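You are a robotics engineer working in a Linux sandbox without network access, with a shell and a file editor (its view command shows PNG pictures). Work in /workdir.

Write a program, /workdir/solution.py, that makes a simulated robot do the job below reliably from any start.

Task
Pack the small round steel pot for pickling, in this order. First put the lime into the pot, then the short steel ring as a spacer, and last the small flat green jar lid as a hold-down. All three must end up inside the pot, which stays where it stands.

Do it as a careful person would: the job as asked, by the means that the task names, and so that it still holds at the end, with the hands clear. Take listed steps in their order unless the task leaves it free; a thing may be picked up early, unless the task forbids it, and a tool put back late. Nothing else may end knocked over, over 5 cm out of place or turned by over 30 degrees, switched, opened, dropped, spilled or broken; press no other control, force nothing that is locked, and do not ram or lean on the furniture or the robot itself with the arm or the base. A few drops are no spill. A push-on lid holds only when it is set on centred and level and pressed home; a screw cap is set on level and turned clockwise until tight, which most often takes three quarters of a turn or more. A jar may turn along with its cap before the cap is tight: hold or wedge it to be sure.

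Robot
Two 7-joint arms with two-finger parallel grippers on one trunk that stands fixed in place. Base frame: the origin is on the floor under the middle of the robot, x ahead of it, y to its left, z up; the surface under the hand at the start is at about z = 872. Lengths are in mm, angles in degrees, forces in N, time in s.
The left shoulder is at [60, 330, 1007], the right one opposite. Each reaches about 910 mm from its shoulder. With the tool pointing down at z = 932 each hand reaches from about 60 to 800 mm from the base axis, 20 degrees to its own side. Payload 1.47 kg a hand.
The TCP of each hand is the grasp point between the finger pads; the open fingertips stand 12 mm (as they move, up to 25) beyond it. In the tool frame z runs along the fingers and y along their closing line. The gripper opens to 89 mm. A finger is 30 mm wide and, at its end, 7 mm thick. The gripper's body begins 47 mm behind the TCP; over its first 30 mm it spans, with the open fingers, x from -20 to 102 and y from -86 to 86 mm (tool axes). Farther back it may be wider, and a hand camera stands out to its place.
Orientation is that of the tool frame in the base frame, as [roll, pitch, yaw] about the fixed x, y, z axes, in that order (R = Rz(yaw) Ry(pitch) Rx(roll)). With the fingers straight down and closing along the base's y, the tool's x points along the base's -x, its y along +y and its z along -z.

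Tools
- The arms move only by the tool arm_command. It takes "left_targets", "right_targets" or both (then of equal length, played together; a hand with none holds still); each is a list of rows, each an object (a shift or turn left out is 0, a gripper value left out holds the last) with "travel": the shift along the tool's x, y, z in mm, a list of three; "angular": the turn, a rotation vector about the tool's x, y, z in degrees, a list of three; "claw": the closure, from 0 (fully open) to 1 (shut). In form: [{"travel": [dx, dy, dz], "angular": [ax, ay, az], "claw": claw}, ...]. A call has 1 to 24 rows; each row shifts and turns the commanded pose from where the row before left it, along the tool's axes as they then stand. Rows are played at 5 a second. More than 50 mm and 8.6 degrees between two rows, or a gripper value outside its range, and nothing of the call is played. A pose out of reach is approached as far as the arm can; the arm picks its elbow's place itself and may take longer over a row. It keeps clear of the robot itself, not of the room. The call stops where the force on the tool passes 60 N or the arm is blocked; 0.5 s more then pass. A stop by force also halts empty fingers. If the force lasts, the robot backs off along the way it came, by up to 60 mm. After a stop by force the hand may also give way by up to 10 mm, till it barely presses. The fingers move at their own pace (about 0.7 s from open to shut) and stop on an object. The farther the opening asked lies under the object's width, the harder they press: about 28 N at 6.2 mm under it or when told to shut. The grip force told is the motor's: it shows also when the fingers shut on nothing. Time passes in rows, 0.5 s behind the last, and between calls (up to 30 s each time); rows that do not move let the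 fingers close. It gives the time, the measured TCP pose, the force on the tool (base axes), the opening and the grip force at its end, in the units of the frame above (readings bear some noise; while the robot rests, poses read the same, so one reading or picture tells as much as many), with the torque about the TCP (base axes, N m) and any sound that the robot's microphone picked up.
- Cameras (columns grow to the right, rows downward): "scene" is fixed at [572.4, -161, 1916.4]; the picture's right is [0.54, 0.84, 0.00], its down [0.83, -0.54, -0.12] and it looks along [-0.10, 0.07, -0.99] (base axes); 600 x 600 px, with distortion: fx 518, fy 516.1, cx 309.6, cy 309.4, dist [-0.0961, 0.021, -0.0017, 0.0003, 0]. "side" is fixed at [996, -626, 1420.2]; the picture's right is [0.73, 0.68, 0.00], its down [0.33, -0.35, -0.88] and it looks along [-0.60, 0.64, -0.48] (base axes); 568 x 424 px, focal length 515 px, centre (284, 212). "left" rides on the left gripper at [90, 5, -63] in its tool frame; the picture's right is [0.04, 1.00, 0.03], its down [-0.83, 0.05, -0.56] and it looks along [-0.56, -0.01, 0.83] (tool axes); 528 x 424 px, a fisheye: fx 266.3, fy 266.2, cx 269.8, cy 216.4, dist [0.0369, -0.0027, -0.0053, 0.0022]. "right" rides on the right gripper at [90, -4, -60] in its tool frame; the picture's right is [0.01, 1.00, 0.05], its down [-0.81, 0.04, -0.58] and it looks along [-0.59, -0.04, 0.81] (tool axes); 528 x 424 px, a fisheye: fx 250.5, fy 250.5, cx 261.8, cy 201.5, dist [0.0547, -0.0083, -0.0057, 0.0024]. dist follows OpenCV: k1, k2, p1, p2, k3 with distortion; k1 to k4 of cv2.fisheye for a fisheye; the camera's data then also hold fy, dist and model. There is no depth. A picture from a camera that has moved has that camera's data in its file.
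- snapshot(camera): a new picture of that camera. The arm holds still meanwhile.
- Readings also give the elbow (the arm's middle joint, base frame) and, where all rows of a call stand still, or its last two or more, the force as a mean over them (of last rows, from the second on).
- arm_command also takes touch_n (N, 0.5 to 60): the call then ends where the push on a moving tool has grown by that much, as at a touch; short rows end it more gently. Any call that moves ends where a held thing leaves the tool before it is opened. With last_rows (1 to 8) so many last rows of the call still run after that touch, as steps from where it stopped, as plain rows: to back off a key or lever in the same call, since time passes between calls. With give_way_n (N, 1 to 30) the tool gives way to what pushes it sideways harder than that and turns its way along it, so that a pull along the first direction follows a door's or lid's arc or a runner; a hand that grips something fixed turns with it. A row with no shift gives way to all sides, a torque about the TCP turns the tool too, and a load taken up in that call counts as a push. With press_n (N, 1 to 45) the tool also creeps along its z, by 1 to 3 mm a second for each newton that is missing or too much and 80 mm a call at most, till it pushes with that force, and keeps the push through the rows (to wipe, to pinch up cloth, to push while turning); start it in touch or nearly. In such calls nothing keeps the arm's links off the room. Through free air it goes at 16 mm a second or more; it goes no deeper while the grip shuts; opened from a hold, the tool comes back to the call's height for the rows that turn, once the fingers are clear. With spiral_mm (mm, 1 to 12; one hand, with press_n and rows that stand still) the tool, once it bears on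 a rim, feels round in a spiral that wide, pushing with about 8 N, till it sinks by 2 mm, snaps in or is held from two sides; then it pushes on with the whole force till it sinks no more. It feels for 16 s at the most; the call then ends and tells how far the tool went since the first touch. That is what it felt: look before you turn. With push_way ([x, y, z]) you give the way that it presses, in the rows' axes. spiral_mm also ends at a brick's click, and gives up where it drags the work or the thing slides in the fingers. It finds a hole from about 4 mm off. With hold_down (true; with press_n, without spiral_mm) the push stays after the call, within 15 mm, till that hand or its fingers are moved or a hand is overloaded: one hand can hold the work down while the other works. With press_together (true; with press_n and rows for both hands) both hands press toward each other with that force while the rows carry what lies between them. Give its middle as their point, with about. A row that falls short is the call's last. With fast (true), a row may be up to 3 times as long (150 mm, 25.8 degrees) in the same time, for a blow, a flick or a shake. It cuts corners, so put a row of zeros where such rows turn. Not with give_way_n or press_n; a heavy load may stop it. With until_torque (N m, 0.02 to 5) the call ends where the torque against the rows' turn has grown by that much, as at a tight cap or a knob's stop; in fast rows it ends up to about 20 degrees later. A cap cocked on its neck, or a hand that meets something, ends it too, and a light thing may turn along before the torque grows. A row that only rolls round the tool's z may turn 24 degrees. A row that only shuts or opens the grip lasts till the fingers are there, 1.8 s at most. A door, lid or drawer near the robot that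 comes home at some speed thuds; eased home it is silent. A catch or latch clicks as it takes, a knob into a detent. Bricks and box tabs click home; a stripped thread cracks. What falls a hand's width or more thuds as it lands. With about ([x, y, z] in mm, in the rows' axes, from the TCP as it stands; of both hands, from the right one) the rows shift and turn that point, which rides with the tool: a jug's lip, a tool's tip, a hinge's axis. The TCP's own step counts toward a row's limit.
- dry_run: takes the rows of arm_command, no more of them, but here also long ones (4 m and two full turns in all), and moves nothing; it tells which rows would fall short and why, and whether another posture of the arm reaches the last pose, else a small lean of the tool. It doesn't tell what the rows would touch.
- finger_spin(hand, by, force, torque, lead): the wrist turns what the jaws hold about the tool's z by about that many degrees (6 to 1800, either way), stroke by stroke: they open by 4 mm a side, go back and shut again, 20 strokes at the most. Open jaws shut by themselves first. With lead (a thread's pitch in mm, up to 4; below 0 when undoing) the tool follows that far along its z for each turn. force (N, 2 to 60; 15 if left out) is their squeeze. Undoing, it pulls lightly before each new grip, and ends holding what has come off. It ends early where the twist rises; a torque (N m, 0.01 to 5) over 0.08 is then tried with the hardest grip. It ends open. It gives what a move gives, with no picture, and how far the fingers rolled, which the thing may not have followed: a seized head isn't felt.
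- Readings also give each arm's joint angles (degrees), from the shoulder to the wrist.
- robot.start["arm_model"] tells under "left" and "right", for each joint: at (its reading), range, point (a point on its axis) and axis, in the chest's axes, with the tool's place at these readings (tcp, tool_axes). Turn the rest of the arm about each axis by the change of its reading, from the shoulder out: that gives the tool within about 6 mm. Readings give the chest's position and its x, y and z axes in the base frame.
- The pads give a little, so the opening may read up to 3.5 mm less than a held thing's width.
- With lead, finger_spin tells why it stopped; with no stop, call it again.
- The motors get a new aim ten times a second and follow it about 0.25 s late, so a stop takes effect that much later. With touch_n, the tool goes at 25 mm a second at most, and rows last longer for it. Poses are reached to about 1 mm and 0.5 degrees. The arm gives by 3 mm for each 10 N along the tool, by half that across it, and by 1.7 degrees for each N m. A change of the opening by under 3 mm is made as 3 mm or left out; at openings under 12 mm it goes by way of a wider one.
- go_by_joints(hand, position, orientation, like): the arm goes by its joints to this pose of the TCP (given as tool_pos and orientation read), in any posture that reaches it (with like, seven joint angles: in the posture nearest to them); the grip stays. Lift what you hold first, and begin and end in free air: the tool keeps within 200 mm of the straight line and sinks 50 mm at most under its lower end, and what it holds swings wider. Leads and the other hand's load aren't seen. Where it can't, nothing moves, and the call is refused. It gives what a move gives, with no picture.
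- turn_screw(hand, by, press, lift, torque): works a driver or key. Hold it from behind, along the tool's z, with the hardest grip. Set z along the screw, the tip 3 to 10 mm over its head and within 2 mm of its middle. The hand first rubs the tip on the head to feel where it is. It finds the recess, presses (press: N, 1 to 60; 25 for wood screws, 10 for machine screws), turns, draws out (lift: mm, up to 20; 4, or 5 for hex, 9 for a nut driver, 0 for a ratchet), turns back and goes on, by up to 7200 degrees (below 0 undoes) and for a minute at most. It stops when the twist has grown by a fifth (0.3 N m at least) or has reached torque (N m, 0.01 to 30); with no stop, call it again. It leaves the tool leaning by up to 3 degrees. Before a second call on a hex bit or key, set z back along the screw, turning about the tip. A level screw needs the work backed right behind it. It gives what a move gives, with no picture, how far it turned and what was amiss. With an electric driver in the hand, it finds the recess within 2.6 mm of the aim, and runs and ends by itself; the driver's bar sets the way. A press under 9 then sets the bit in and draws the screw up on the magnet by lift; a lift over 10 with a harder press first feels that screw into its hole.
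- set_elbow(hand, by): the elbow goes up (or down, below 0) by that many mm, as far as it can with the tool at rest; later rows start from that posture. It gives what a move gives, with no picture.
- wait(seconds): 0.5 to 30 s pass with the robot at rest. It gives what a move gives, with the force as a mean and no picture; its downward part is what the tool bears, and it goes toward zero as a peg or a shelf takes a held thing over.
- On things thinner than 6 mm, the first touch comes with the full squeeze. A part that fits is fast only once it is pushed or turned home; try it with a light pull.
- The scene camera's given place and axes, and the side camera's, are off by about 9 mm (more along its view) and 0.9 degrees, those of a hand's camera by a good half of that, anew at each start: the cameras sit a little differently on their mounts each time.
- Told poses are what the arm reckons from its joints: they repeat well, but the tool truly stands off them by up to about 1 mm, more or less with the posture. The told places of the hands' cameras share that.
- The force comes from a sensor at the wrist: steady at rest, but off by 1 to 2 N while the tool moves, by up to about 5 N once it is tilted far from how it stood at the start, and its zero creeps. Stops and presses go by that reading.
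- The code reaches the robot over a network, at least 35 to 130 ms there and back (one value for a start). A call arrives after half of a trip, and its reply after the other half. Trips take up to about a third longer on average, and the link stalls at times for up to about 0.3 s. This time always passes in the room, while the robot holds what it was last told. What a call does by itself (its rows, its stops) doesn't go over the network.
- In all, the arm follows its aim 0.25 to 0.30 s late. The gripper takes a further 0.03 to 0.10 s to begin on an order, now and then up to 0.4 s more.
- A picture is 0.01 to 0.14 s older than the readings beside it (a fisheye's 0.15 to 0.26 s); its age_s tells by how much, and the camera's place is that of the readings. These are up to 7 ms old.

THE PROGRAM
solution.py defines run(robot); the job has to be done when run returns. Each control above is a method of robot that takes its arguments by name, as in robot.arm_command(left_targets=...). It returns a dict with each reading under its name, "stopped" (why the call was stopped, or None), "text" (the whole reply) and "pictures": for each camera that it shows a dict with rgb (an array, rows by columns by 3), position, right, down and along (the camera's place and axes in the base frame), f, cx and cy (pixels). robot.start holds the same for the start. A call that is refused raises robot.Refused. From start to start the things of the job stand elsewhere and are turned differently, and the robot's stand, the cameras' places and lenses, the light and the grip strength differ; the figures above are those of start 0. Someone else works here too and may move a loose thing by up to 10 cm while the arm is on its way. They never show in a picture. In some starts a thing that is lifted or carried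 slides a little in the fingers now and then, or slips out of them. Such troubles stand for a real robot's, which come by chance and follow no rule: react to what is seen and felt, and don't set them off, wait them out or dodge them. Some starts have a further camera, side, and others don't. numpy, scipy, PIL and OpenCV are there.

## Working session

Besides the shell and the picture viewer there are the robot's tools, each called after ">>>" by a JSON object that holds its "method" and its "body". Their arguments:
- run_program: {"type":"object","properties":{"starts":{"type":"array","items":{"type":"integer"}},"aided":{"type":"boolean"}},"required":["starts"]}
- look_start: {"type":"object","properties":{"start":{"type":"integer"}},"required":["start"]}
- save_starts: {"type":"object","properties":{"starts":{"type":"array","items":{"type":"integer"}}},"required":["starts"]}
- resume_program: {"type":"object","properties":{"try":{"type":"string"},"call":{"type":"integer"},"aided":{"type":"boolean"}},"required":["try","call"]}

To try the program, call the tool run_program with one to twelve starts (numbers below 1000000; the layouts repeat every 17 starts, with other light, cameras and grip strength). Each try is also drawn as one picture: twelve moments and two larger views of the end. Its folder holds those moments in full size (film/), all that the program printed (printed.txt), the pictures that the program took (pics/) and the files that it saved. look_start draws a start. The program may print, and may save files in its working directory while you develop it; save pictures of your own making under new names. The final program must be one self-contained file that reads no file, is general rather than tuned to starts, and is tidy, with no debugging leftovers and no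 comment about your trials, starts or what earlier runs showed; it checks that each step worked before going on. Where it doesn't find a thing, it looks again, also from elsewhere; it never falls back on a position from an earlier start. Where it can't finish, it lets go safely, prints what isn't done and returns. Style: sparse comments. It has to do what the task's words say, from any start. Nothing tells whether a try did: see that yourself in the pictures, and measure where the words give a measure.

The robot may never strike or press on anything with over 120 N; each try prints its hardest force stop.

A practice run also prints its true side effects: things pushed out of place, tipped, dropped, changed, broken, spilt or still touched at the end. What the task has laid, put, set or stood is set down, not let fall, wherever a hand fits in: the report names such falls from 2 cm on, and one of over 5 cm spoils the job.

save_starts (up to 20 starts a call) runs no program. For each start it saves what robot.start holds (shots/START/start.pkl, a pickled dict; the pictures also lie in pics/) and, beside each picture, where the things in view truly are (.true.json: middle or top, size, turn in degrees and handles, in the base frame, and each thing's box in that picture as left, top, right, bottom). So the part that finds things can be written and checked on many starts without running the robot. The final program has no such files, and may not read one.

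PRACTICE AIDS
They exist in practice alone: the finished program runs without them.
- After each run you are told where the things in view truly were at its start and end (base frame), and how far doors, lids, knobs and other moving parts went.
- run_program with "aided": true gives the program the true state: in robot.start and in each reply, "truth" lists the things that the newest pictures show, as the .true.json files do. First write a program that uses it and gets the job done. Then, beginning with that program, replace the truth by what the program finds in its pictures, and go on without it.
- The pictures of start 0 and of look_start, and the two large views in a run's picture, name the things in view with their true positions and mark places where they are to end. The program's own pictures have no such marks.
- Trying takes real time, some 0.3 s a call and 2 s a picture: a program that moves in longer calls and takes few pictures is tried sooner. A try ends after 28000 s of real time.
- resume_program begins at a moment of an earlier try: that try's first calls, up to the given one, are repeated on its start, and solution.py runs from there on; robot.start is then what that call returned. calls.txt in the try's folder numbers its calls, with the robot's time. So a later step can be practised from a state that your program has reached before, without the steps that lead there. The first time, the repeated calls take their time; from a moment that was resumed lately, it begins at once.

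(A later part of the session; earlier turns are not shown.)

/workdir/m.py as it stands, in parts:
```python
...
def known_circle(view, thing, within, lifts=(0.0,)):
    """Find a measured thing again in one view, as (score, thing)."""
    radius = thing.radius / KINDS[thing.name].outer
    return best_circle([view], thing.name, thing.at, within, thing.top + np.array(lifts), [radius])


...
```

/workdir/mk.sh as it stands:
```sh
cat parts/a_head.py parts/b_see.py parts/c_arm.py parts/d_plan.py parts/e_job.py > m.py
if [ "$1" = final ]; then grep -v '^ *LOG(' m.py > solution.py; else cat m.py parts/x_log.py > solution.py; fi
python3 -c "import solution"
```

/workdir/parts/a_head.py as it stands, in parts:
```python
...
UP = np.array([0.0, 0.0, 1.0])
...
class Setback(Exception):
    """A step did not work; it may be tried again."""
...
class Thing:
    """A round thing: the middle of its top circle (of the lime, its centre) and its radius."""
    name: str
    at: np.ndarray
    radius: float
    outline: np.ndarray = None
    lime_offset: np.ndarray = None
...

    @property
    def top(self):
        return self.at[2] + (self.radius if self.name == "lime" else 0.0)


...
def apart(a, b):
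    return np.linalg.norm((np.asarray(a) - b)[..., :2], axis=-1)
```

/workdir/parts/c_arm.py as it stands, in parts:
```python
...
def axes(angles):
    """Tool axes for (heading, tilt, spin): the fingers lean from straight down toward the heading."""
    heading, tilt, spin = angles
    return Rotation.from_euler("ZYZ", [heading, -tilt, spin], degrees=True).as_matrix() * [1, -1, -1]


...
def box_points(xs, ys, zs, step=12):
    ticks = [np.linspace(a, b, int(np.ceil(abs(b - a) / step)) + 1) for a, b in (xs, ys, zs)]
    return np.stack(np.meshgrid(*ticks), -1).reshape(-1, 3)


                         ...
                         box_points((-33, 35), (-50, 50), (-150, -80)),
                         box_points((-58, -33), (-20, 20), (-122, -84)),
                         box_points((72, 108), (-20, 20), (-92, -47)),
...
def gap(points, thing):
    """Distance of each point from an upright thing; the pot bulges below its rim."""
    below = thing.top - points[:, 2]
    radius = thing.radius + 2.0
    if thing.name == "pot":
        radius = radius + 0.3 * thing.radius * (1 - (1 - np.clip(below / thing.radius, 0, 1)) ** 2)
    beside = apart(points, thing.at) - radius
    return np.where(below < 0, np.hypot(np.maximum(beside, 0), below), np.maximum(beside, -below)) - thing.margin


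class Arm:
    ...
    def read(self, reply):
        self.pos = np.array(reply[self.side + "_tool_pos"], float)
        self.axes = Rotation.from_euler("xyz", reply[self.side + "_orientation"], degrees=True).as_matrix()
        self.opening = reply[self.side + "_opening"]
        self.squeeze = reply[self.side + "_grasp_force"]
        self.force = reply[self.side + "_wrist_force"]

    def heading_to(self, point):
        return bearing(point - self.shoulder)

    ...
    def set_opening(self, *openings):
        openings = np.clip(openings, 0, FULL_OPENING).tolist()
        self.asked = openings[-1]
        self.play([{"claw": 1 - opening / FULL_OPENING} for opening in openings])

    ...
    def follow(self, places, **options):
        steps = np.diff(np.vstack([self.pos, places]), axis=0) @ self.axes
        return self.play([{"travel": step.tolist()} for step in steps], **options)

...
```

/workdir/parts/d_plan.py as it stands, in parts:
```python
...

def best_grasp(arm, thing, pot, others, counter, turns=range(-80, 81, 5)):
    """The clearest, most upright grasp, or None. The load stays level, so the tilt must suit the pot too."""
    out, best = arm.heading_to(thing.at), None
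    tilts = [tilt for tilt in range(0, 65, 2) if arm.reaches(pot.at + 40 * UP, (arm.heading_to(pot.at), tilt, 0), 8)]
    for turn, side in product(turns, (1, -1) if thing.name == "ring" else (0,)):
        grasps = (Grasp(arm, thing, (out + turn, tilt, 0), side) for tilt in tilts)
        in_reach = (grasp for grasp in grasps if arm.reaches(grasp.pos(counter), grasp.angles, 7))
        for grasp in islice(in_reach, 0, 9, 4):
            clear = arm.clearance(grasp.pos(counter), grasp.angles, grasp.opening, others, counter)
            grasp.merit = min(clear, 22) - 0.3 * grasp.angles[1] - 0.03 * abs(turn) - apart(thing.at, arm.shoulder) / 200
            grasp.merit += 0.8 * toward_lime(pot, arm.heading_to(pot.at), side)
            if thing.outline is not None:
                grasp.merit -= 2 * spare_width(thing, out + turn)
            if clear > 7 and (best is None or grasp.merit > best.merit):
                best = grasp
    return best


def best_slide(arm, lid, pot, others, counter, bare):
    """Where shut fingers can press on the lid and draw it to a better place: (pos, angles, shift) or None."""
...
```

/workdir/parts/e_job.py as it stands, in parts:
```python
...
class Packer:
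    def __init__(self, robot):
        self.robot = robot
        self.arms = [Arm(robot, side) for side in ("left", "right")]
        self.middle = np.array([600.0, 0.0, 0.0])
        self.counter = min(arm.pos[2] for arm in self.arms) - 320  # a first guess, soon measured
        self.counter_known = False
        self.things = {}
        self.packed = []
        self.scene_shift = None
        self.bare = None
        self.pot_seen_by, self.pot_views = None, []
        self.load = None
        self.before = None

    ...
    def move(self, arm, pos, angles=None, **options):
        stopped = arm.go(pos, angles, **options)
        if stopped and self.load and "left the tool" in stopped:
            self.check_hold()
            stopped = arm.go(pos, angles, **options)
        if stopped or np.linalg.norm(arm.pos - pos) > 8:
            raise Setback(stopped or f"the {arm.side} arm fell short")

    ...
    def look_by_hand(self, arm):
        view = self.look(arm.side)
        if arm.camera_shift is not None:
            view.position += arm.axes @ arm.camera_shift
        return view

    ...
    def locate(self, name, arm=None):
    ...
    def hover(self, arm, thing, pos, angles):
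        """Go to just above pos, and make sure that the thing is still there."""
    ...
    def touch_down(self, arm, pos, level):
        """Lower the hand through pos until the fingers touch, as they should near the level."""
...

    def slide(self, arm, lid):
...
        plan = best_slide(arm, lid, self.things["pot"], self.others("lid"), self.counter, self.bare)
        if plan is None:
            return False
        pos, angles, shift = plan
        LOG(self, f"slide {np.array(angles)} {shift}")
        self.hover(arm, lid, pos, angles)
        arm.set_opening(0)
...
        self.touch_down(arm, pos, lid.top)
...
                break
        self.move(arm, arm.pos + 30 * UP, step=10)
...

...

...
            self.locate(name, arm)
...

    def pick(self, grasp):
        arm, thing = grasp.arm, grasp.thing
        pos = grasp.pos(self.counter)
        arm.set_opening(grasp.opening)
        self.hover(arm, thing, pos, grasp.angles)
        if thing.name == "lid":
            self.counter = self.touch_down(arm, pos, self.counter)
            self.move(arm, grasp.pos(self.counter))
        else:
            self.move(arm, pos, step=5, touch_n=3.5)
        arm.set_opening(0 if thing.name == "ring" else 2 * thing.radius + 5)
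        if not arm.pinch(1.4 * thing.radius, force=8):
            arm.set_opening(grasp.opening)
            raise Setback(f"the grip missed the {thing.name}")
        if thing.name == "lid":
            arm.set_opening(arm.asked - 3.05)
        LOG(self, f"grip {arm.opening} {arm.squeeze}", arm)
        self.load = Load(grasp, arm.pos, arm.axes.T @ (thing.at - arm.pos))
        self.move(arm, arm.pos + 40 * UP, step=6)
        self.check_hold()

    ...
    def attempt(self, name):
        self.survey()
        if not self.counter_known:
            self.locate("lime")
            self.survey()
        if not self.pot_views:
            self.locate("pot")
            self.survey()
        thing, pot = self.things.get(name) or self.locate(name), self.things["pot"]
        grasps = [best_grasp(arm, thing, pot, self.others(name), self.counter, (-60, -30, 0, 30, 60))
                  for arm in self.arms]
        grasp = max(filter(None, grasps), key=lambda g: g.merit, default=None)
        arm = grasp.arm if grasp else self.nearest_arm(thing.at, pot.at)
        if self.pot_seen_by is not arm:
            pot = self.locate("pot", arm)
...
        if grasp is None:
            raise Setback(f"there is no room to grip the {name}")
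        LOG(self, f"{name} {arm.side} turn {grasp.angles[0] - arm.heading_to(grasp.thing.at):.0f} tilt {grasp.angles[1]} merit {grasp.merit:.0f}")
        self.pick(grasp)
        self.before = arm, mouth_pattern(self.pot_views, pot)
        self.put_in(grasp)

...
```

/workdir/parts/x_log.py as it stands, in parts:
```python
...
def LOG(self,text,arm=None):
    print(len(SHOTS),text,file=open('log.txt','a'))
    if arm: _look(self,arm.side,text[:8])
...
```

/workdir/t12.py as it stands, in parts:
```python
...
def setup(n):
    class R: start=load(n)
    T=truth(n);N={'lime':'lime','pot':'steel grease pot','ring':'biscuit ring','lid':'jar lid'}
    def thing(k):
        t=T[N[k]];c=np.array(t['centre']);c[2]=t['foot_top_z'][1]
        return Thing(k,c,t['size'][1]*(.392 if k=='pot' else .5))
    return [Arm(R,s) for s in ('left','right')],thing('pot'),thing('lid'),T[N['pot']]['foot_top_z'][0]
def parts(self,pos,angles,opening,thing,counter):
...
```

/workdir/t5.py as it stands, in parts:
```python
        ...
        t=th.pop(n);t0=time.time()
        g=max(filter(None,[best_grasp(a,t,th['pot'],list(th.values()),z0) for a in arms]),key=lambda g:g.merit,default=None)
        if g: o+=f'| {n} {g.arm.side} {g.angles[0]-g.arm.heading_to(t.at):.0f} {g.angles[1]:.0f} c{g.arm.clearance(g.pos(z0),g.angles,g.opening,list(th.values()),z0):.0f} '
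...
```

>>> {"method": "run_program", "body": {"starts": [349,366,383,400,417,434,451,468,485,502], "aided": true}}

```text
start 349: the program ran to its end; ended at 51 s after 26 calls; force stops 0; side effects: none; picture: runs/026_start349/film.png
truly, at the start (base frame, mm): lime middle [455.0, -314.0, 992.0], turned -137.0 degrees; steel grease pot middle [799.0, -66.0, 1016.0], turned 71.0 degrees; biscuit ring middle [685.0, -18.0, 985.0], turned 178.0 degrees; jar lid middle [936.0, -243.0, 975.0], turned 92.0 degrees; soap pump middle [632.0, 232.0, 1146.0], slid to -0.0 (shut 0.0, open 17.0); hand soap dispenser middle [620.0, 235.0, 1041.0], turned 97.0 degrees; dishwasher program dial middle [403.0, -129.0, 849.0], turned to 0.0 degrees (shut 0.0, open 240.0)
truly, at the end (base frame, mm): lime middle [455.0, -314.0, 992.0], turned -137.0 degrees; steel grease pot middle [799.0, -66.0, 1016.0], turned 71.0 degrees; biscuit ring middle [685.0, -18.0, 985.0], turned 178.0 degrees; jar lid middle [934.0, -227.0, 975.0], turned 92.0 degrees; disposal button middle [1036.0, -600.0, 978.0], slid to -0.0 (shut 0.0, open 5.0); soap pump middle [632.0, 232.0, 1146.0], slid to -0.0 (shut 0.0, open 17.0); waffle maker cord middle [540.0, 534.0, 982.0]
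truly, parts that move: soap pump slides from 0 (shut) to 17 (open) mm: -0 at the start, -0 to -0 on the way, -0 at the end; dishwasher program dial turns from 0 (shut) to 240 (open) degrees: 0 at the start, 0 to 0 on the way, 0 at the end; disposal button slides from 0 (shut) to 5 (open) mm: -0 at the start, -0 to -0 on the way, -0 at the end
| spin 0 moved 17 mu 0.22 | spin 45 moved 16 mu 0.23 | spin 90 moved 15 mu 0.25

start 366: the program ran to its end; ended at 52 s after 26 calls; force stops 0; side effects: none; picture: runs/026_start366/film.png
truly, at the start (base frame, mm): lime middle [456.0, -313.0, 992.0], turned -138.0 degrees; steel grease pot middle [799.0, -66.0, 1016.0], turned 71.0 degrees; biscuit ring middle [685.0, -18.0, 985.0], turned 178.0 degrees; jar lid middle [936.0, -243.0, 975.0], turned 92.0 degrees; soap pump middle [632.0, 232.0, 1146.0], slid to -0.0 (shut 0.0, open 17.0); hand soap dispenser middle [620.0, 235.0, 1041.0], turned 97.0 degrees; dishwasher program dial middle [403.0, -129.0, 849.0], turned to 0.0 degrees (shut 0.0, open 240.0)
truly, at the end (base frame, mm): lime middle [456.0, -313.0, 992.0], turned -138.0 degrees; steel grease pot middle [799.0, -66.0, 1016.0], turned 71.0 degrees; biscuit ring middle [685.0, -18.0, 985.0], turned 178.0 degrees; jar lid middle [934.0, -227.0, 975.0], turned 92.0 degrees; waffle maker plug middle [454.0, 555.0, 1060.0], turned 94.0 degrees; disposal button middle [1036.0, -600.0, 978.0], slid to -0.0 (shut 0.0, open 5.0); soap pump middle [632.0, 232.0, 1146.0], slid to -0.0 (shut 0.0, open 17.0); waffle maker cord middle [540.0, 534.0, 982.0]
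truly, parts that move: soap pump slides from 0 (shut) to 17 (open) mm: -0 at the start, -0 to -0 on the way, -0 at the end; dishwasher program dial turns from 0 (shut) to 240 (open) degrees: 0 at the start, 0 to 0 on the way, 0 at the end; disposal button slides from 0 (shut) to 5 (open) mm: -0 at the start, -0 to -0 on the way, -0 at the end
| spin 0 moved 16 mu 0.21 | spin 45 moved 16 mu 0.07 | spin 90 moved 16 mu 0.17

start 383: the program ran to its end; ended at 52 s after 26 calls; force stops 0; side effects: none; picture: runs/026_start383/film.png
truly, at the start (base frame, mm): lime middle [456.0, -313.0, 992.0], turned -137.0 degrees; steel grease pot middle [799.0, -66.0, 1016.0], turned 71.0 degrees; biscuit ring middle [685.0, -18.0, 985.0], turned 178.0 degrees; jar lid middle [936.0, -243.0, 975.0], turned 92.0 degrees; soap pump middle [632.0, 232.0, 1146.0], slid to -0.0 (shut 0.0, open 17.0); hand soap dispenser middle [620.0, 235.0, 1041.0], turned 97.0 degrees
truly, at the end (base frame, mm): lime middle [456.0, -313.0, 992.0], turned -137.0 degrees; steel grease pot middle [799.0, -66.0, 1016.0], turned 71.0 degrees; biscuit ring middle [685.0, -18.0, 985.0], turned 178.0 degrees; jar lid middle [934.0, -226.0, 975.0], turned 92.0 degrees; disposal button middle [1036.0, -600.0, 978.0], slid to -0.0 (shut 0.0, open 5.0); soap pump middle [632.0, 232.0, 1146.0], slid to -0.0 (shut 0.0, open 17.0); waffle maker cord middle [540.0, 534.0, 982.0]
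truly, parts that move: soap pump slides from 0 (shut) to 17 (open) mm: -0 at the start, -0 to -0 on the way, -0 at the end; disposal button slides from 0 (shut) to 5 (open) mm: -0 at the start, -0 to -0 on the way, -0 at the end
| spin 0 moved 16 mu 0.20 | spin 45 moved 15 mu 0.18 | spin 90 moved 16 mu 0.15

start 400: the program ran to its end; ended at 54 s after 26 calls; force stops 0; side effects: none; picture: runs/026_start400/film.png
truly, at the start (base frame, mm): lime middle [456.0, -315.0, 992.0], turned -137.0 degrees; steel grease pot middle [799.0, -66.0, 1016.0], turned 71.0 degrees; biscuit ring middle [685.0, -18.0, 985.0], turned 178.0 degrees; jar lid middle [936.0, -243.0, 975.0], turned 92.0 degrees; soap pump middle [632.0, 232.0, 1146.0], slid to -0.0 (shut 0.0, open 17.0); hand soap dispenser middle [620.0, 235.0, 1041.0], turned 97.0 degrees
truly, at the end (base frame, mm): lime middle [456.0, -315.0, 992.0], turned -137.0 degrees; steel grease pot middle [799.0, -66.0, 1016.0], turned 71.0 degrees; biscuit ring middle [685.0, -18.0, 985.0], turned 178.0 degrees; jar lid middle [934.0, -229.0, 975.0], turned 92.0 degrees; disposal button middle [1036.0, -600.0, 978.0], slid to -0.0 (shut 0.0, open 5.0); soap pump middle [632.0, 232.0, 1146.0], slid to -0.0 (shut 0.0, open 17.0); waffle maker cord middle [540.0, 534.0, 982.0]
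truly, parts that move: soap pump slides from 0 (shut) to 17 (open) mm: -0 at the start, -0 to -0 on the way, -0 at the end; disposal button slides from 0 (shut) to 5 (open) mm: -0 at the start, -0 to -0 on the way, -0 at the end
| spin 0 moved 15 mu 0.31 | spin 45 moved 16 mu 0.25 | spin 90 moved 15 mu 0.26

start 417: the program ran to its end; ended at 53 s after 26 calls; force stops 0; side effects: none; picture: runs/026_start417/film.png
truly, at the start (base frame, mm): lime middle [454.0, -315.0, 992.0], turned -137.0 degrees; steel grease pot middle [799.0, -66.0, 1016.0], turned 71.0 degrees; biscuit ring middle [685.0, -18.0, 985.0], turned 178.0 degrees; jar lid middle [936.0, -243.0, 975.0], turned 92.0 degrees; soap pump middle [632.0, 232.0, 1146.0], slid to -0.0 (shut 0.0, open 17.0); hand soap dispenser middle [620.0, 235.0, 1041.0], turned 97.0 degrees; dishwasher program dial middle [403.0, -129.0, 849.0], turned to 0.0 degrees (shut 0.0, open 240.0)
truly, at the end (base frame, mm): lime middle [454.0, -315.0, 992.0], turned -137.0 degrees; steel grease pot middle [799.0, -66.0, 1016.0], turned 71.0 degrees; biscuit ring middle [685.0, -18.0, 985.0], turned 178.0 degrees; jar lid middle [934.0, -226.0, 975.0], turned 92.0 degrees; waffle maker plug middle [454.0, 555.0, 1060.0], turned 94.0 degrees; disposal button middle [1036.0, -600.0, 978.0], slid to -0.0 (shut 0.0, open 5.0); soap pump middle [632.0, 232.0, 1146.0], slid to -0.0 (shut 0.0, open 17.0); waffle maker cord middle [540.0, 534.0, 982.0]
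truly, parts that move: soap pump slides from 0 (shut) to 17 (open) mm: -0 at the start, -0 to -0 on the way, -0 at the end; dishwasher program dial turns from 0 (shut) to 240 (open) degrees: 0 at the start, 0 to 0 on the way, 0 at the end; disposal button slides from 0 (shut) to 5 (open) mm: -0 at the start, -0 to -0 on the way, -0 at the end
| spin 0 moved 16 mu 0.33 | spin 45 moved 15 mu 0.29 | spin 90 moved 16 mu 0.28

start 434: the program ran to its end; ended at 52 s after 26 calls; force stops 0; side effects: none; picture: runs/026_start434/film.png
truly, at the start (base frame, mm): lime middle [455.0, -315.0, 992.0], turned -137.0 degrees; steel grease pot middle [799.0, -66.0, 1016.0], turned 71.0 degrees; biscuit ring middle [685.0, -18.0, 985.0], turned 178.0 degrees; jar lid middle [936.0, -243.0, 975.0], turned 92.0 degrees; soap pump middle [632.0, 232.0, 1146.0], slid to -0.0 (shut 0.0, open 17.0); hand soap dispenser middle [620.0, 235.0, 1041.0], turned 97.0 degrees; dishwasher program dial middle [403.0, -129.0, 849.0], turned to 0.0 degrees (shut 0.0, open 240.0)
truly, at the end (base frame, mm): lime middle [455.0, -315.0, 992.0], turned -137.0 degrees; steel grease pot middle [799.0, -66.0, 1016.0], turned 71.0 degrees; biscuit ring middle [685.0, -18.0, 985.0], turned 178.0 degrees; jar lid middle [934.0, -228.0, 975.0], turned 91.0 degrees; waffle maker plug middle [454.0, 555.0, 1060.0], turned 94.0 degrees; disposal button middle [1036.0, -600.0, 978.0], slid to -0.0 (shut 0.0, open 5.0); soap pump middle [632.0, 232.0, 1146.0], slid to -0.0 (shut 0.0, open 17.0); waffle maker cord middle [540.0, 534.0, 982.0]
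truly, parts that move: soap pump slides from 0 (shut) to 17 (open) mm: -0 at the start, -0 to -0 on the way, -0 at the end; dishwasher program dial turns from 0 (shut) to 240 (open) degrees: 0 at the start, 0 to 0 on the way, 0 at the end; disposal button slides from 0 (shut) to 5 (open) mm: -0 at the start, -0 to -0 on the way, -0 at the end
| spin 0 moved 15 mu 0.43 | spin 45 moved 14 mu 0.37 | spin 90 moved 14 mu 0.36

start 451: the program ran to its end; ended at 51 s after 26 calls; force stops 0; side effects: none; picture: runs/026_start451/film.png
truly, at the start (base frame, mm): lime middle [455.0, -315.0, 992.0], turned -137.0 degrees; steel grease pot middle [799.0, -66.0, 1016.0], turned 71.0 degrees; biscuit ring middle [685.0, -18.0, 985.0], turned 178.0 degrees; jar lid middle [936.0, -243.0, 975.0], turned 92.0 degrees; soap pump middle [632.0, 232.0, 1146.0], slid to -0.0 (shut 0.0, open 17.0); hand soap dispenser middle [620.0, 235.0, 1041.0], turned 97.0 degrees; dishwasher program dial middle [403.0, -130.0, 849.0], turned to 0.0 degrees (shut 0.0, open 240.0)
truly, at the end (base frame, mm): lime middle [455.0, -315.0, 992.0], turned -137.0 degrees; steel grease pot middle [799.0, -66.0, 1016.0], turned 71.0 degrees; biscuit ring middle [685.0, -18.0, 985.0], turned 178.0 degrees; jar lid middle [934.0, -227.0, 975.0], turned 93.0 degrees; waffle maker plug middle [454.0, 555.0, 1060.0], turned 94.0 degrees; disposal button middle [1036.0, -600.0, 978.0], slid to -0.0 (shut 0.0, open 5.0); soap pump middle [632.0, 232.0, 1146.0], slid to -0.0 (shut 0.0, open 17.0); waffle maker cord middle [540.0, 534.0, 982.0]
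truly, parts that move: soap pump slides from 0 (shut) to 17 (open) mm: -0 at the start, -0 to -0 on the way, -0 at the end; dishwasher program dial turns from 0 (shut) to 240 (open) degrees: 0 at the start, 0 to 0 on the way, 0 at the end; disposal button slides from 0 (shut) to 5 (open) mm: -0 at the start, -0 to -0 on the way, -0 at the end
| spin 0 moved 16 mu 0.33 | spin 45 moved 16 mu 0.28 | spin 90 moved 16 mu 0.33

start 468: the program ran to its end; ended at 50 s after 26 calls; force stops 0; side effects: none; picture: runs/026_start468/film.png
truly, at the start (base frame, mm): lime middle [455.0, -313.0, 992.0], turned -137.0 degrees; steel grease pot middle [799.0, -66.0, 1016.0], turned 71.0 degrees; biscuit ring middle [685.0, -18.0, 985.0], turned 178.0 degrees; jar lid middle [936.0, -243.0, 975.0], turned 92.0 degrees; soap pump middle [632.0, 232.0, 1146.0], slid to -0.0 (shut 0.0, open 17.0); hand soap dispenser middle [620.0, 235.0, 1041.0], turned 97.0 degrees; dishwasher program dial middle [403.0, -130.0, 849.0], turned to 0.0 degrees (shut 0.0, open 240.0)
truly, at the end (base frame, mm): lime middle [455.0, -313.0, 992.0], turned -137.0 degrees; steel grease pot middle [799.0, -66.0, 1016.0], turned 71.0 degrees; biscuit ring middle [685.0, -18.0, 985.0], turned 178.0 degrees; jar lid middle [933.0, -228.0, 975.0], turned 91.0 degrees; waffle maker plug middle [454.0, 555.0, 1060.0], turned 94.0 degrees; disposal button middle [1036.0, -600.0, 978.0], slid to -0.0 (shut 0.0, open 5.0); soap pump middle [632.0, 232.0, 1146.0], slid to -0.0 (shut 0.0, open 17.0); waffle maker cord middle [540.0, 534.0, 982.0]
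truly, parts that move: soap pump slides from 0 (shut) to 17 (open) mm: -0 at the start, -0 to -0 on the way, -0 at the end; dishwasher program dial turns from 0 (shut) to 240 (open) degrees: 0 at the start, 0 to 0 on the way, 0 at the end; disposal button slides from 0 (shut) to 5 (open) mm: -0 at the start, -0 to -0 on the way, -0 at the end
| spin 0 moved 15 mu 0.17 | spin 45 moved 16 mu 0.17 | spin 90 moved 16 mu 0.14

start 485: the program ran to its end; ended at 53 s after 26 calls; force stops 0; side effects: none; picture: runs/026_start485/film.png
truly, at the start (base frame, mm): lime middle [455.0, -314.0, 992.0], turned -137.0 degrees; steel grease pot middle [799.0, -66.0, 1016.0], turned 71.0 degrees; biscuit ring middle [685.0, -18.0, 985.0], turned 178.0 degrees; jar lid middle [936.0, -243.0, 975.0], turned 92.0 degrees; soap pump middle [632.0, 232.0, 1146.0], slid to -0.0 (shut 0.0, open 17.0); hand soap dispenser middle [620.0, 235.0, 1041.0], turned 97.0 degrees
truly, at the end (base frame, mm): lime middle [455.0, -314.0, 992.0], turned -137.0 degrees; steel grease pot middle [799.0, -66.0, 1016.0], turned 71.0 degrees; biscuit ring middle [685.0, -18.0, 985.0], turned 178.0 degrees; jar lid middle [935.0, -228.0, 975.0], turned 92.0 degrees; disposal button middle [1036.0, -600.0, 978.0], slid to -0.0 (shut 0.0, open 5.0); soap pump middle [632.0, 232.0, 1146.0], slid to -0.0 (shut 0.0, open 17.0); waffle maker cord middle [540.0, 534.0, 982.0]
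truly, parts that move: soap pump slides from 0 (shut) to 17 (open) mm: -0 at the start, -0 to -0 on the way, -0 at the end; disposal button slides from 0 (shut) to 5 (open) mm: -0 at the start, -0 to -0 on the way, -0 at the end
| spin 0 moved 15 mu 0.38 | spin 45 moved 15 mu 0.40 | spin 90 moved 15 mu 0.39

start 502: the program ran to its end; ended at 56 s after 26 calls; force stops 0; side effects: none; picture: runs/026_start502/film.png
truly, at the start (base frame, mm): lime middle [453.0, -314.0, 992.0], turned -137.0 degrees; steel grease pot middle [799.0, -66.0, 1016.0], turned 71.0 degrees; biscuit ring middle [685.0, -18.0, 985.0], turned 178.0 degrees; jar lid middle [936.0, -243.0, 975.0], turned 92.0 degrees; soap pump middle [632.0, 232.0, 1146.0], slid to -0.0 (shut 0.0, open 17.0); hand soap dispenser middle [620.0, 235.0, 1041.0], turned 97.0 degrees; dishwasher program dial middle [403.0, -129.0, 849.0], turned to 0.0 degrees (shut 0.0, open 240.0)
truly, at the end (base frame, mm): lime middle [453.0, -314.0, 992.0], turned -137.0 degrees; steel grease pot middle [799.0, -66.0, 1016.0], turned 71.0 degrees; biscuit ring middle [685.0, -18.0, 985.0], turned 178.0 degrees; jar lid middle [934.0, -228.0, 975.0], turned 92.0 degrees; disposal button middle [1036.0, -600.0, 978.0], slid to -0.0 (shut 0.0, open 5.0); soap pump middle [632.0, 232.0, 1146.0], slid to -0.0 (shut 0.0, open 17.0); waffle maker cord middle [540.0, 534.0, 982.0]
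truly, parts that move: soap pump slides from 0 (shut) to 17 (open) mm: -0 at the start, -0 to -0 on the way, -0 at the end; dishwasher program dial turns from 0 (shut) to 240 (open) degrees: 0 at the start, 0 to 0 on the way, 0 at the end; disposal button slides from 0 (shut) to 5 (open) mm: -0 at the start, -0 to -0 on the way, -0 at the end
| spin 0 moved 16 mu 0.35 | spin 45 moved 16 mu 0.32 | spin 90 moved 15 mu 0.33
```

```bash
cd /workdir && python3 - <<'E'
p='parts/a_head.py';s=open(p).read()
s=s.replace("    lime_offset: np.ndarray = None\n","    lime_offset: np.ndarray = None\n    margin: float = 0.0\n")
open(p,'w').write(s)
p='parts/c_arm.py';s=open(p).read()
s=s.replace("np.maximum(beside, -below))\n","np.maximum(beside, -below)) - thing.margin\n")
open(p,'w').write(s)
p='parts/d_plan.py';s=open(p).read()
s=s.replace("turns=range(-80, 81, 10)):","turns=range(-80, 81, 5)):").replace("range(0, 63, 2)","range(0, 65, 2)")
open(p,'w').write(s)
p='parts/e_job.py';s=open(p).read()
i=s.index("    def slide(");j=s.index("    def pick(")
s=s[:i]+'''    def slide(self, arm, lid):
        """Press on the lid and draw it to where it can be gripped; False if it doesn't come along."""
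        plan = best_slide(arm, lid, self.things["pot"], self.others("lid"), self.counter, self.bare)
        if plan is None:
            return False
        pos, angles, shift = plan
        LOG(self, f"slide {np.array(angles)} {shift}")
        self.hover(arm, lid, pos, angles)
        arm.set_opening(0)
        press = max(arm.force[2] + 7, 1)  # a tilted hand reads some force even in free air
        self.touch_down(arm, pos, lid.top)
        start, offsets = arm.pos, []
        for share in (0, 7 / np.linalg.norm(shift), 0.3, 0.65, 1):
            places = [arm.pos] * 4 + list(np.linspace(arm.pos, start + share * shift, 12))
            stopped = arm.follow(places, press_n=press, push_way=(arm.axes.T @ -UP).tolist())
            seen = known_circle(self.look_by_hand(arm), replace(lid, at=lid.at + share * shift), 12)[1]
            offsets.append(seen.at - arm.pos)
            LOG(self, f"   share {share:.2f} {offsets[-1]} {arm.force}")
            if stopped or apart(offsets[-1], offsets[0]) > 4:
                break
        self.move(arm, arm.pos + 30 * UP, step=10)
        self.things["lid"] = seen
        return apart(seen.at, lid.at) > 10

'''+s[j:]
old=s[s.index("        grasp = best_grasp(arm, self.locate(name, arm), pot, self.others(name), self.counter)\n        if grasp is None and name"):s.index("        if grasp is None:\n            raise Setback(f\"there is no room")]
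s=s.replace(old,"        grasp = self.find_grasp(arm, name)\n")
s=s.replace('''    def pick(self''','''    def find_grasp(self, arm, name):
        def plan(margin=0.0):
            others = [replace(other, margin=margin) for other in self.others(name)]
            return best_grasp(arm, self.things[name], self.things["pot"], others, self.counter)

        thing = self.locate(name, arm)
        grasp = plan()
        if grasp is None and name == "lid" and self.slide(arm, thing):
            self.locate(name, arm)
            return plan()
        return grasp or plan(margin=-7) or plan(margin=-15)

    def pick(self''')
open(p,'w').write(s)
E
sh mk.sh; cat > t15.py <<'E'
from t12 import *
import time
for n in (14,1,16):
    arms,pot,lid,c=setup(n)
    for m in (0,-7,-15,-20):
        t=time.time();g=best_grasp(arms[1],lid,pot,[replace(pot,margin=m)],c)
        print(n,m,round(time.time()-t,1),g and (np.array(g.angles),parts(arms[1],g.pos(c),g.angles,g.opening,pot,c)))
E
python3 t15.py
```

```text
14 0 0.0 None
14 -7 0.0 None
14 -15 0.0 None
14 -20 0.0 None
1 0 0.1 None
1 -7 0.1 None
1 -15 0.1 (array([15.6, 22. ,  0. ]), (array([ 60.4, 181.2,  -2. ,  27.1,  98. ]), array([-58., -20., -84.])))
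1 -20 0.1 (array([15.6, 22. ,  0. ]), (array([ 60.4, 181.2,  -2. ,  27.1,  98. ]), array([-58., -20., -84.])))
16 0 0.0 None
16 -7 0.0 None
16 -15 0.0 None
16 -20 0.0 (array([34.6, 54. ,  0. ]), (array([ 27. ,  46.4, -12.9,  -7.1,  26.5]), array([ -33.,  -50., -115.])))
```

```bash
cd /workdir && sed -i 's/plan(margin=-7) or plan(margin=-15)/plan(margin=-10) or plan(margin=-22)/' parts/e_job.py && sh mk.sh && echo "Packer.slide=lambda *a: False" >> solution.py
```

```text
(no output)
```

>>> {"method": "run_program", "body": {"starts": [118,103,16,1], "aided": true}}

```text
start 118: the program ran to its end; ended at 200 s after 116 calls; force stops 0; side effects: none; picture: runs/027_start118/film.png
truly, at the start (base frame, mm): lime middle [525.0, -228.0, 978.0], turned -158.0 degrees; steel grease pot middle [732.0, -30.0, 1002.0], turned 88.0 degrees; biscuit ring middle [759.0, 83.0, 972.0], turned 113.0 degrees; jar lid middle [890.0, -34.0, 962.0], turned 89.0 degrees; soap pump middle [547.0, 491.0, 1129.0], slid to -0.0 (shut 0.0, open 17.0); dishwasher program dial middle [373.0, 134.0, 838.0], turned to 0.0 degrees (shut 0.0, open 240.0); hand soap dispenser middle [536.0, 496.0, 1027.0], turned 84.0 degrees
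truly, at the end (base frame, mm): lime middle [739.0, -35.0, 982.0], turned -157.0 degrees; steel grease pot middle [731.0, -30.0, 1002.0], turned 87.0 degrees; biscuit ring middle [738.0, -40.0, 1001.0], turned 152.0 degrees; jar lid middle [722.0, -46.0, 1021.0], turned 82.0 degrees; soap pump middle [547.0, 491.0, 1129.0], slid to -0.0 (shut 0.0, open 17.0); hand soap dispenser middle [536.0, 496.0, 1027.0], turned 84.0 degrees
truly, parts that move: soap pump slides from 0 (shut) to 17 (open) mm: -0 at the start, -0 to -0 on the way, -0 at the end; dishwasher program dial turns from 0 (shut) to 240 (open) degrees: 0 at the start, 0 to 0 on the way, 0 at the end; disposal button slides from 0 (shut) to 5 (open) mm: -0 at the start, -0 to -0 on the way, -0 at the end

start 103: the program ran to its end; ended at 202 s after 116 calls; force stops 0; side effects: none; picture: runs/027_start103/film.png
truly, at the start (base frame, mm): lime middle [466.0, -15.0, 892.0], turned 165.0 degrees; steel grease pot middle [711.0, -115.0, 914.0], turned 161.0 degrees; biscuit ring middle [422.0, 127.0, 887.0], turned -173.0 degrees; jar lid middle [819.0, -118.0, 877.0], turned 90.0 degrees; soap pump middle [551.0, 383.0, 1030.0], slid to -0.0 (shut 0.0, open 15.0)
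truly, at the end (base frame, mm): lime middle [712.0, -125.0, 896.0], turned 129.0 degrees; steel grease pot middle [709.0, -115.0, 914.0], turned 160.0 degrees; biscuit ring middle [708.0, -118.0, 907.0], turned 125.0 degrees; jar lid middle [704.0, -98.0, 916.0], turned 55.0 degrees; soap pump middle [551.0, 383.0, 1030.0], slid to -0.0 (shut 0.0, open 15.0); hand soap dispenser middle [547.0, 393.0, 937.0], turned 43.0 degrees; waffle maker plug middle [516.0, 672.0, 954.0], turned 84.0 degrees
truly, parts that move: soap pump slides from 0 (shut) to 15 (open) mm: -0 at the start, -0 to -0 on the way, -0 at the end; dishwasher program dial turns from 0 (shut) to 240 (open) degrees: 0 at the start, 0 to 0 on the way, 0 at the end; disposal button slides from 0 (shut) to 5 (open) mm: -0 at the start, -0 to -0 on the way, -0 at the end; salad spinner crank turns from 0 (shut) to 360 (open) degrees: -0 at the start, -0 to -0 on the way, -0 at the end; salad spinner basket turns from 0 (shut) to 360 (open) degrees: -0 at the start, -0 to -0 on the way, -0 at the end

start 16: the program ran to its end; ended at 215 s after 125 calls; force stops 0; side effects: none; picture: runs/027_start16/film.png
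truly, at the start (base frame, mm): lime middle [528.0, -226.0, 978.0], turned -158.0 degrees; steel grease pot middle [732.0, -30.0, 1002.0], turned 88.0 degrees; biscuit ring middle [759.0, 83.0, 972.0], turned 113.0 degrees; jar lid middle [890.0, -34.0, 962.0], turned 89.0 degrees; soap pump middle [547.0, 491.0, 1129.0], slid to -0.0 (shut 0.0, open 17.0); dishwasher program dial middle [373.0, 134.0, 838.0], turned to 0.0 degrees (shut 0.0, open 240.0); hand soap dispenser middle [536.0, 496.0, 1027.0], turned 84.0 degrees
truly, at the end (base frame, mm): lime middle [720.0, -14.0, 985.0], turned -150.0 degrees; steel grease pot middle [732.0, -30.0, 1002.0], turned 88.0 degrees; biscuit ring middle [734.0, -46.0, 990.0], turned -167.0 degrees; jar lid middle [734.0, -10.0, 1018.0], turned 89.0 degrees; soap pump middle [547.0, 491.0, 1129.0], slid to -0.0 (shut 0.0, open 17.0); hand soap dispenser middle [536.0, 496.0, 1027.0], turned 84.0 degrees
truly, parts that move: soap pump slides from 0 (shut) to 17 (open) mm: -0 at the start, -0 to -0 on the way, -0 at the end; dishwasher program dial turns from 0 (shut) to 240 (open) degrees: 0 at the start, 0 to 0 on the way, 0 at the end; disposal button slides from 0 (shut) to 5 (open) mm: -0 at the start, -0 to -0 on the way, -0 at the end

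start 1: the program ran to its end; ended at 345 s after 185 calls; force stops 0; side effects: none; picture: runs/027_start1/film.png
truly, at the start (base frame, mm): lime middle [468.0, -15.0, 892.0], turned 165.0 degrees; steel grease pot middle [711.0, -115.0, 914.0], turned 161.0 degrees; biscuit ring middle [422.0, 127.0, 887.0], turned -173.0 degrees; jar lid middle [819.0, -118.0, 877.0], turned 90.0 degrees; soap pump middle [551.0, 383.0, 1030.0], slid to -0.0 (shut 0.0, open 15.0); hand soap dispenser middle [547.0, 393.0, 937.0], turned 43.0 degrees
truly, at the end (base frame, mm): lime middle [719.0, -107.0, 896.0], turned 178.0 degrees; steel grease pot middle [710.0, -116.0, 914.0], turned 161.0 degrees; biscuit ring middle [718.0, -115.0, 912.0], turned 135.0 degrees; jar lid middle [819.0, -118.0, 877.0], turned 90.0 degrees; soap pump middle [551.0, 383.0, 1030.0], slid to -0.0 (shut 0.0, open 15.0); hand soap dispenser middle [547.0, 393.0, 937.0], turned 43.0 degrees
truly, parts that move: soap pump slides from 0 (shut) to 15 (open) mm: -0 at the start, -0 to -0 on the way, -0 at the end; dishwasher program dial turns from 0 (shut) to 240 (open) degrees: 0 at the start, 0 to 0 on the way, 0 at the end; disposal button slides from 0 (shut) to 5 (open) mm: -0 at the start, -0 to -0 on the way, -0 at the end; salad spinner crank turns from 0 (shut) to 360 (open) degrees: -0 at the start, -0 to -0 on the way, -0 at the end; salad spinner basket turns from 0 (shut) to 360 (open) degrees: -0 at the start, -0 to -0 on the way, -0 at the end
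Setback: the fingers did not touch down where expected
Setback: the fingers did not touch down where expected
Setback: the fingers did not touch down where expected
Setback: the fingers did not touch down where expected
Setback: the fingers did not touch down where expected
Setback: the fingers did not touch down where expected
Not in the pot: lid
```

```bash
cd /workdir && for r in runs/027_*; do echo $r; grep -E 'lid|touch|ring in' $r/log.txt | head -8; done
```

```text
runs/027_start1
21 ring in: width 8.4 squeeze 27.8 short 4.4 aside [6. 9.] lime [ 6.  6. -0.] tip 36.1 touch
27 lid right turn 0 tilt 20 merit -2
28 touch 11.0
33 lid right turn 0 tilt 20 merit -2
34 touch 11.6
39 lid right turn 0 tilt 20 merit -2
40 touch 10.9
45 lid right turn 0 tilt 20 merit -2
runs/027_start103
21 ring in: width 8.4 squeeze 27.5 short 1.5 aside [-3. -9.] lime [-3.6 -1.2 -0. ] tip 39.5 None
27 lid right turn 20 tilt 22 merit -1
28 touch 3.8
30 held lid 0.99 [1. 0. 3.]
30 lid in: width 61.1 squeeze 17.6 short 0.2 aside [0. 0.] lime [-2.4 -1.2 -0. ] tip -1.6 None
runs/027_start118
21 ring in: width 7.1 squeeze 28.3 short -1.0 aside [10. -6.] lime [ 7.2 -6.  -0. ] tip 33.1 None
27 lid right turn 15 tilt 54 merit -11
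28 touch -1.2
30 held lid 0.94 [ 0. -1.  3.]
30 lid in: width 67.3 squeeze 27.2 short 0.1 aside [ 0. -1.] lime [  7.2 -12.   -0. ] tip -1.4 None
runs/027_start16
23 ring in: width 8.9 squeeze 23.1 short 14.1 aside [ 6. 14.] lime [-12.   19.2  -0. ] tip 22.1 touch
31 lid right turn 15 tilt 54 merit -11
32 touch 1.3
34 held lid 0.95 [-1.   0.   4.5]
34 lid in: width 67.2 squeeze 16.1 short -0.5 aside [-1.  1.] lime [-13.2  22.8  -0. ] tip -1.0 None
```

```bash
cd /workdir && python3 t5.py "range(17)" | sed 's/.*| lid/lid/' > v/o1.txt; python3 - <<'E'
p='parts/c_arm.py';s=open(p).read()
s=s.replace("box_points((-58, -33), (-20, 20), (-122, -84))","box_points((-60, -33), (-20, 20), (-122, -77))")
open(p,'w').write(s)
p='parts/d_plan.py';s=open(p).read()
s=s.replace("turns=range(-80, 81, 5)):","turns):")
open(p,'w').write(s)
p='parts/e_job.py';s=open(p).read()
s=s.replace('''            others = [replace(other, margin=margin) for other in self.others(name)]
            return best_grasp(arm, self.things[name], self.things["pot"], others, self.counter)

        thing = self.locate(name, arm)
        grasp = plan()
        if grasp is None and name == "lid" and self.slide(arm, thing):
            self.locate(name, arm)
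''','''            others = [replace(other, margin=margin) for other in self.others(name)]
            failed = [old.angles[0] - arm.heading_to(thing.at) for old in self.tried
                      if old.arm is arm and apart(old.thing.at, thing.at) < 5]
            turns = [turn for turn in range(-80, 81, 5) if all(abs(turn - old) > 7 for old in failed)]
            return best_grasp(arm, thing, self.things["pot"], others, self.counter, turns)

        thing = self.locate(name, arm)
        grasp = plan()
        if grasp is None and name == "lid" and self.slide(arm, thing):
            thing = self.locate(name, arm)
''')
s=s.replace('''    def find_grasp(self, arm, name):
''','''    def find_grasp(self, arm, name):
        """A grasp not yet tried: with room to spare if need be after a slide, at worst brushing by the pot."""
''')
s=s.replace("        self.pick(grasp)\n","        self.tried.append(grasp)\n        self.pick(grasp)\n")
s=s.replace("        self.packed = []\n","        self.packed = []\n        self.tried = []\n")
open(p,'w').write(s)
E
sh mk.sh; sed -i "s/list(th.values()),z0) for a in arms/list(th.values()),z0,range(-80,81,5)) for a in arms/" t5.py; python3 t5.py "range(17)" > v/o2.txt; paste v/o2.txt v/o1.txt
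```

```text
0 | lime right 0 0 c87 0.2s | ring right 0 18 c79 0.3s | lid right 0 16 c64 0.1s 	lid right 0 16 c64 0.1s 
1 | lime right 0 4 c70 0.2s | ring right 0 4 c84 0.3s | lid slide left (array([-66.,  66.,   0.]), array([-36., 135.,   0.]), 12) | lid slide right (array([76., 49.,  0.]), array([ -36., -135.,    0.]), 24) 4.5s 	lid slide right (array([ 71.,  42., -60.]), array([ -36., -135.,    0.]), 24) 4.2s 
2 | lime left 0 22 c51 0.2s | ring left 0 0 c45 0.3s | lid left -20 54 c18 0.1s 	lid left -25 56 c23 0.1s 
3 | lime right 0 0 c22 0.2s | ring right 0 0 c84 0.3s | lid right 0 18 c60 0.2s 	lid right 0 18 c62 0.1s 
4 | lime right 0 0 c55 0.2s | ring right 0 0 c43 0.3s | lid right 0 0 c69 0.1s 	lid right 0 0 c69 0.1s 
5 | lime right 0 0 c46 0.2s | ring left 0 0 c43 0.3s | lid right 0 18 c62 0.1s 	lid right 0 18 c62 0.1s 
6 | lime right 0 0 c87 0.2s | ring left 0 0 c85 0.3s | lid right 5 4 c19 0.2s 	lid right 0 4 c23 0.1s 
7 | lime right 0 0 c87 0.2s | ring right 0 0 c88 0.3s | lid right 10 54 c18 0.1s 	lid right 15 56 c23 0.1s 
8 | lime right 0 0 c87 0.2s | ring left 0 0 c81 0.3s | lid left 0 30 c55 0.2s 	lid left 0 30 c55 0.2s 
9 | lime right 0 34 c64 0.2s | ring right 0 34 c59 0.3s | lid right 0 52 c25 0.0s 	lid right 0 52 c30 0.0s 
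10 | lime right 0 0 c86 0.2s | ring left 0 0 c84 0.3s | lid left 0 12 c66 0.2s 	lid left 0 12 c66 0.2s 
11 | lime right 25 0 c22 0.2s | ring left 0 0 c84 0.3s | lid right 0 38 c49 0.1s 	lid right 0 38 c49 0.1s 
12 | lime right 0 18 c27 0.2s | ring right -10 8 c82 0.3s | lid right 0 36 c29 0.1s 	lid right 0 36 c30 0.1s 
13 | lime left 0 0 c87 0.2s | ring left 0 0 c85 0.4s | lid right 0 10 c52 0.2s 	lid right 0 10 c54 0.2s 
14 | lime right 0 26 c70 0.1s | ring right 0 30 c28 0.1s | lid slide left None | lid slide right None 3.6s 	lid slide right (array([-28.,  60.,  60.]), array([-117.,  117.,    0.]), 4) 3.7s 
15 | lime right 0 0 c87 0.2s | ring left 0 0 c81 0.4s | lid left 0 24 c59 0.2s 	lid left 0 24 c59 0.2s 
16 | lime right 0 22 c74 0.2s | ring left 0 28 c42 0.3s | lid slide left (array([-39.,  63., -30.]), array([-36., 135.,   0.]), 9) | lid slide right (array([45., 56.,  0.]), array([ -83., -143.,    0.]), 25) 4.4s 	lid slide right (array([45., 56.,  0.]), array([ -83., -143.,    0.]), 25) 4.2s 
```

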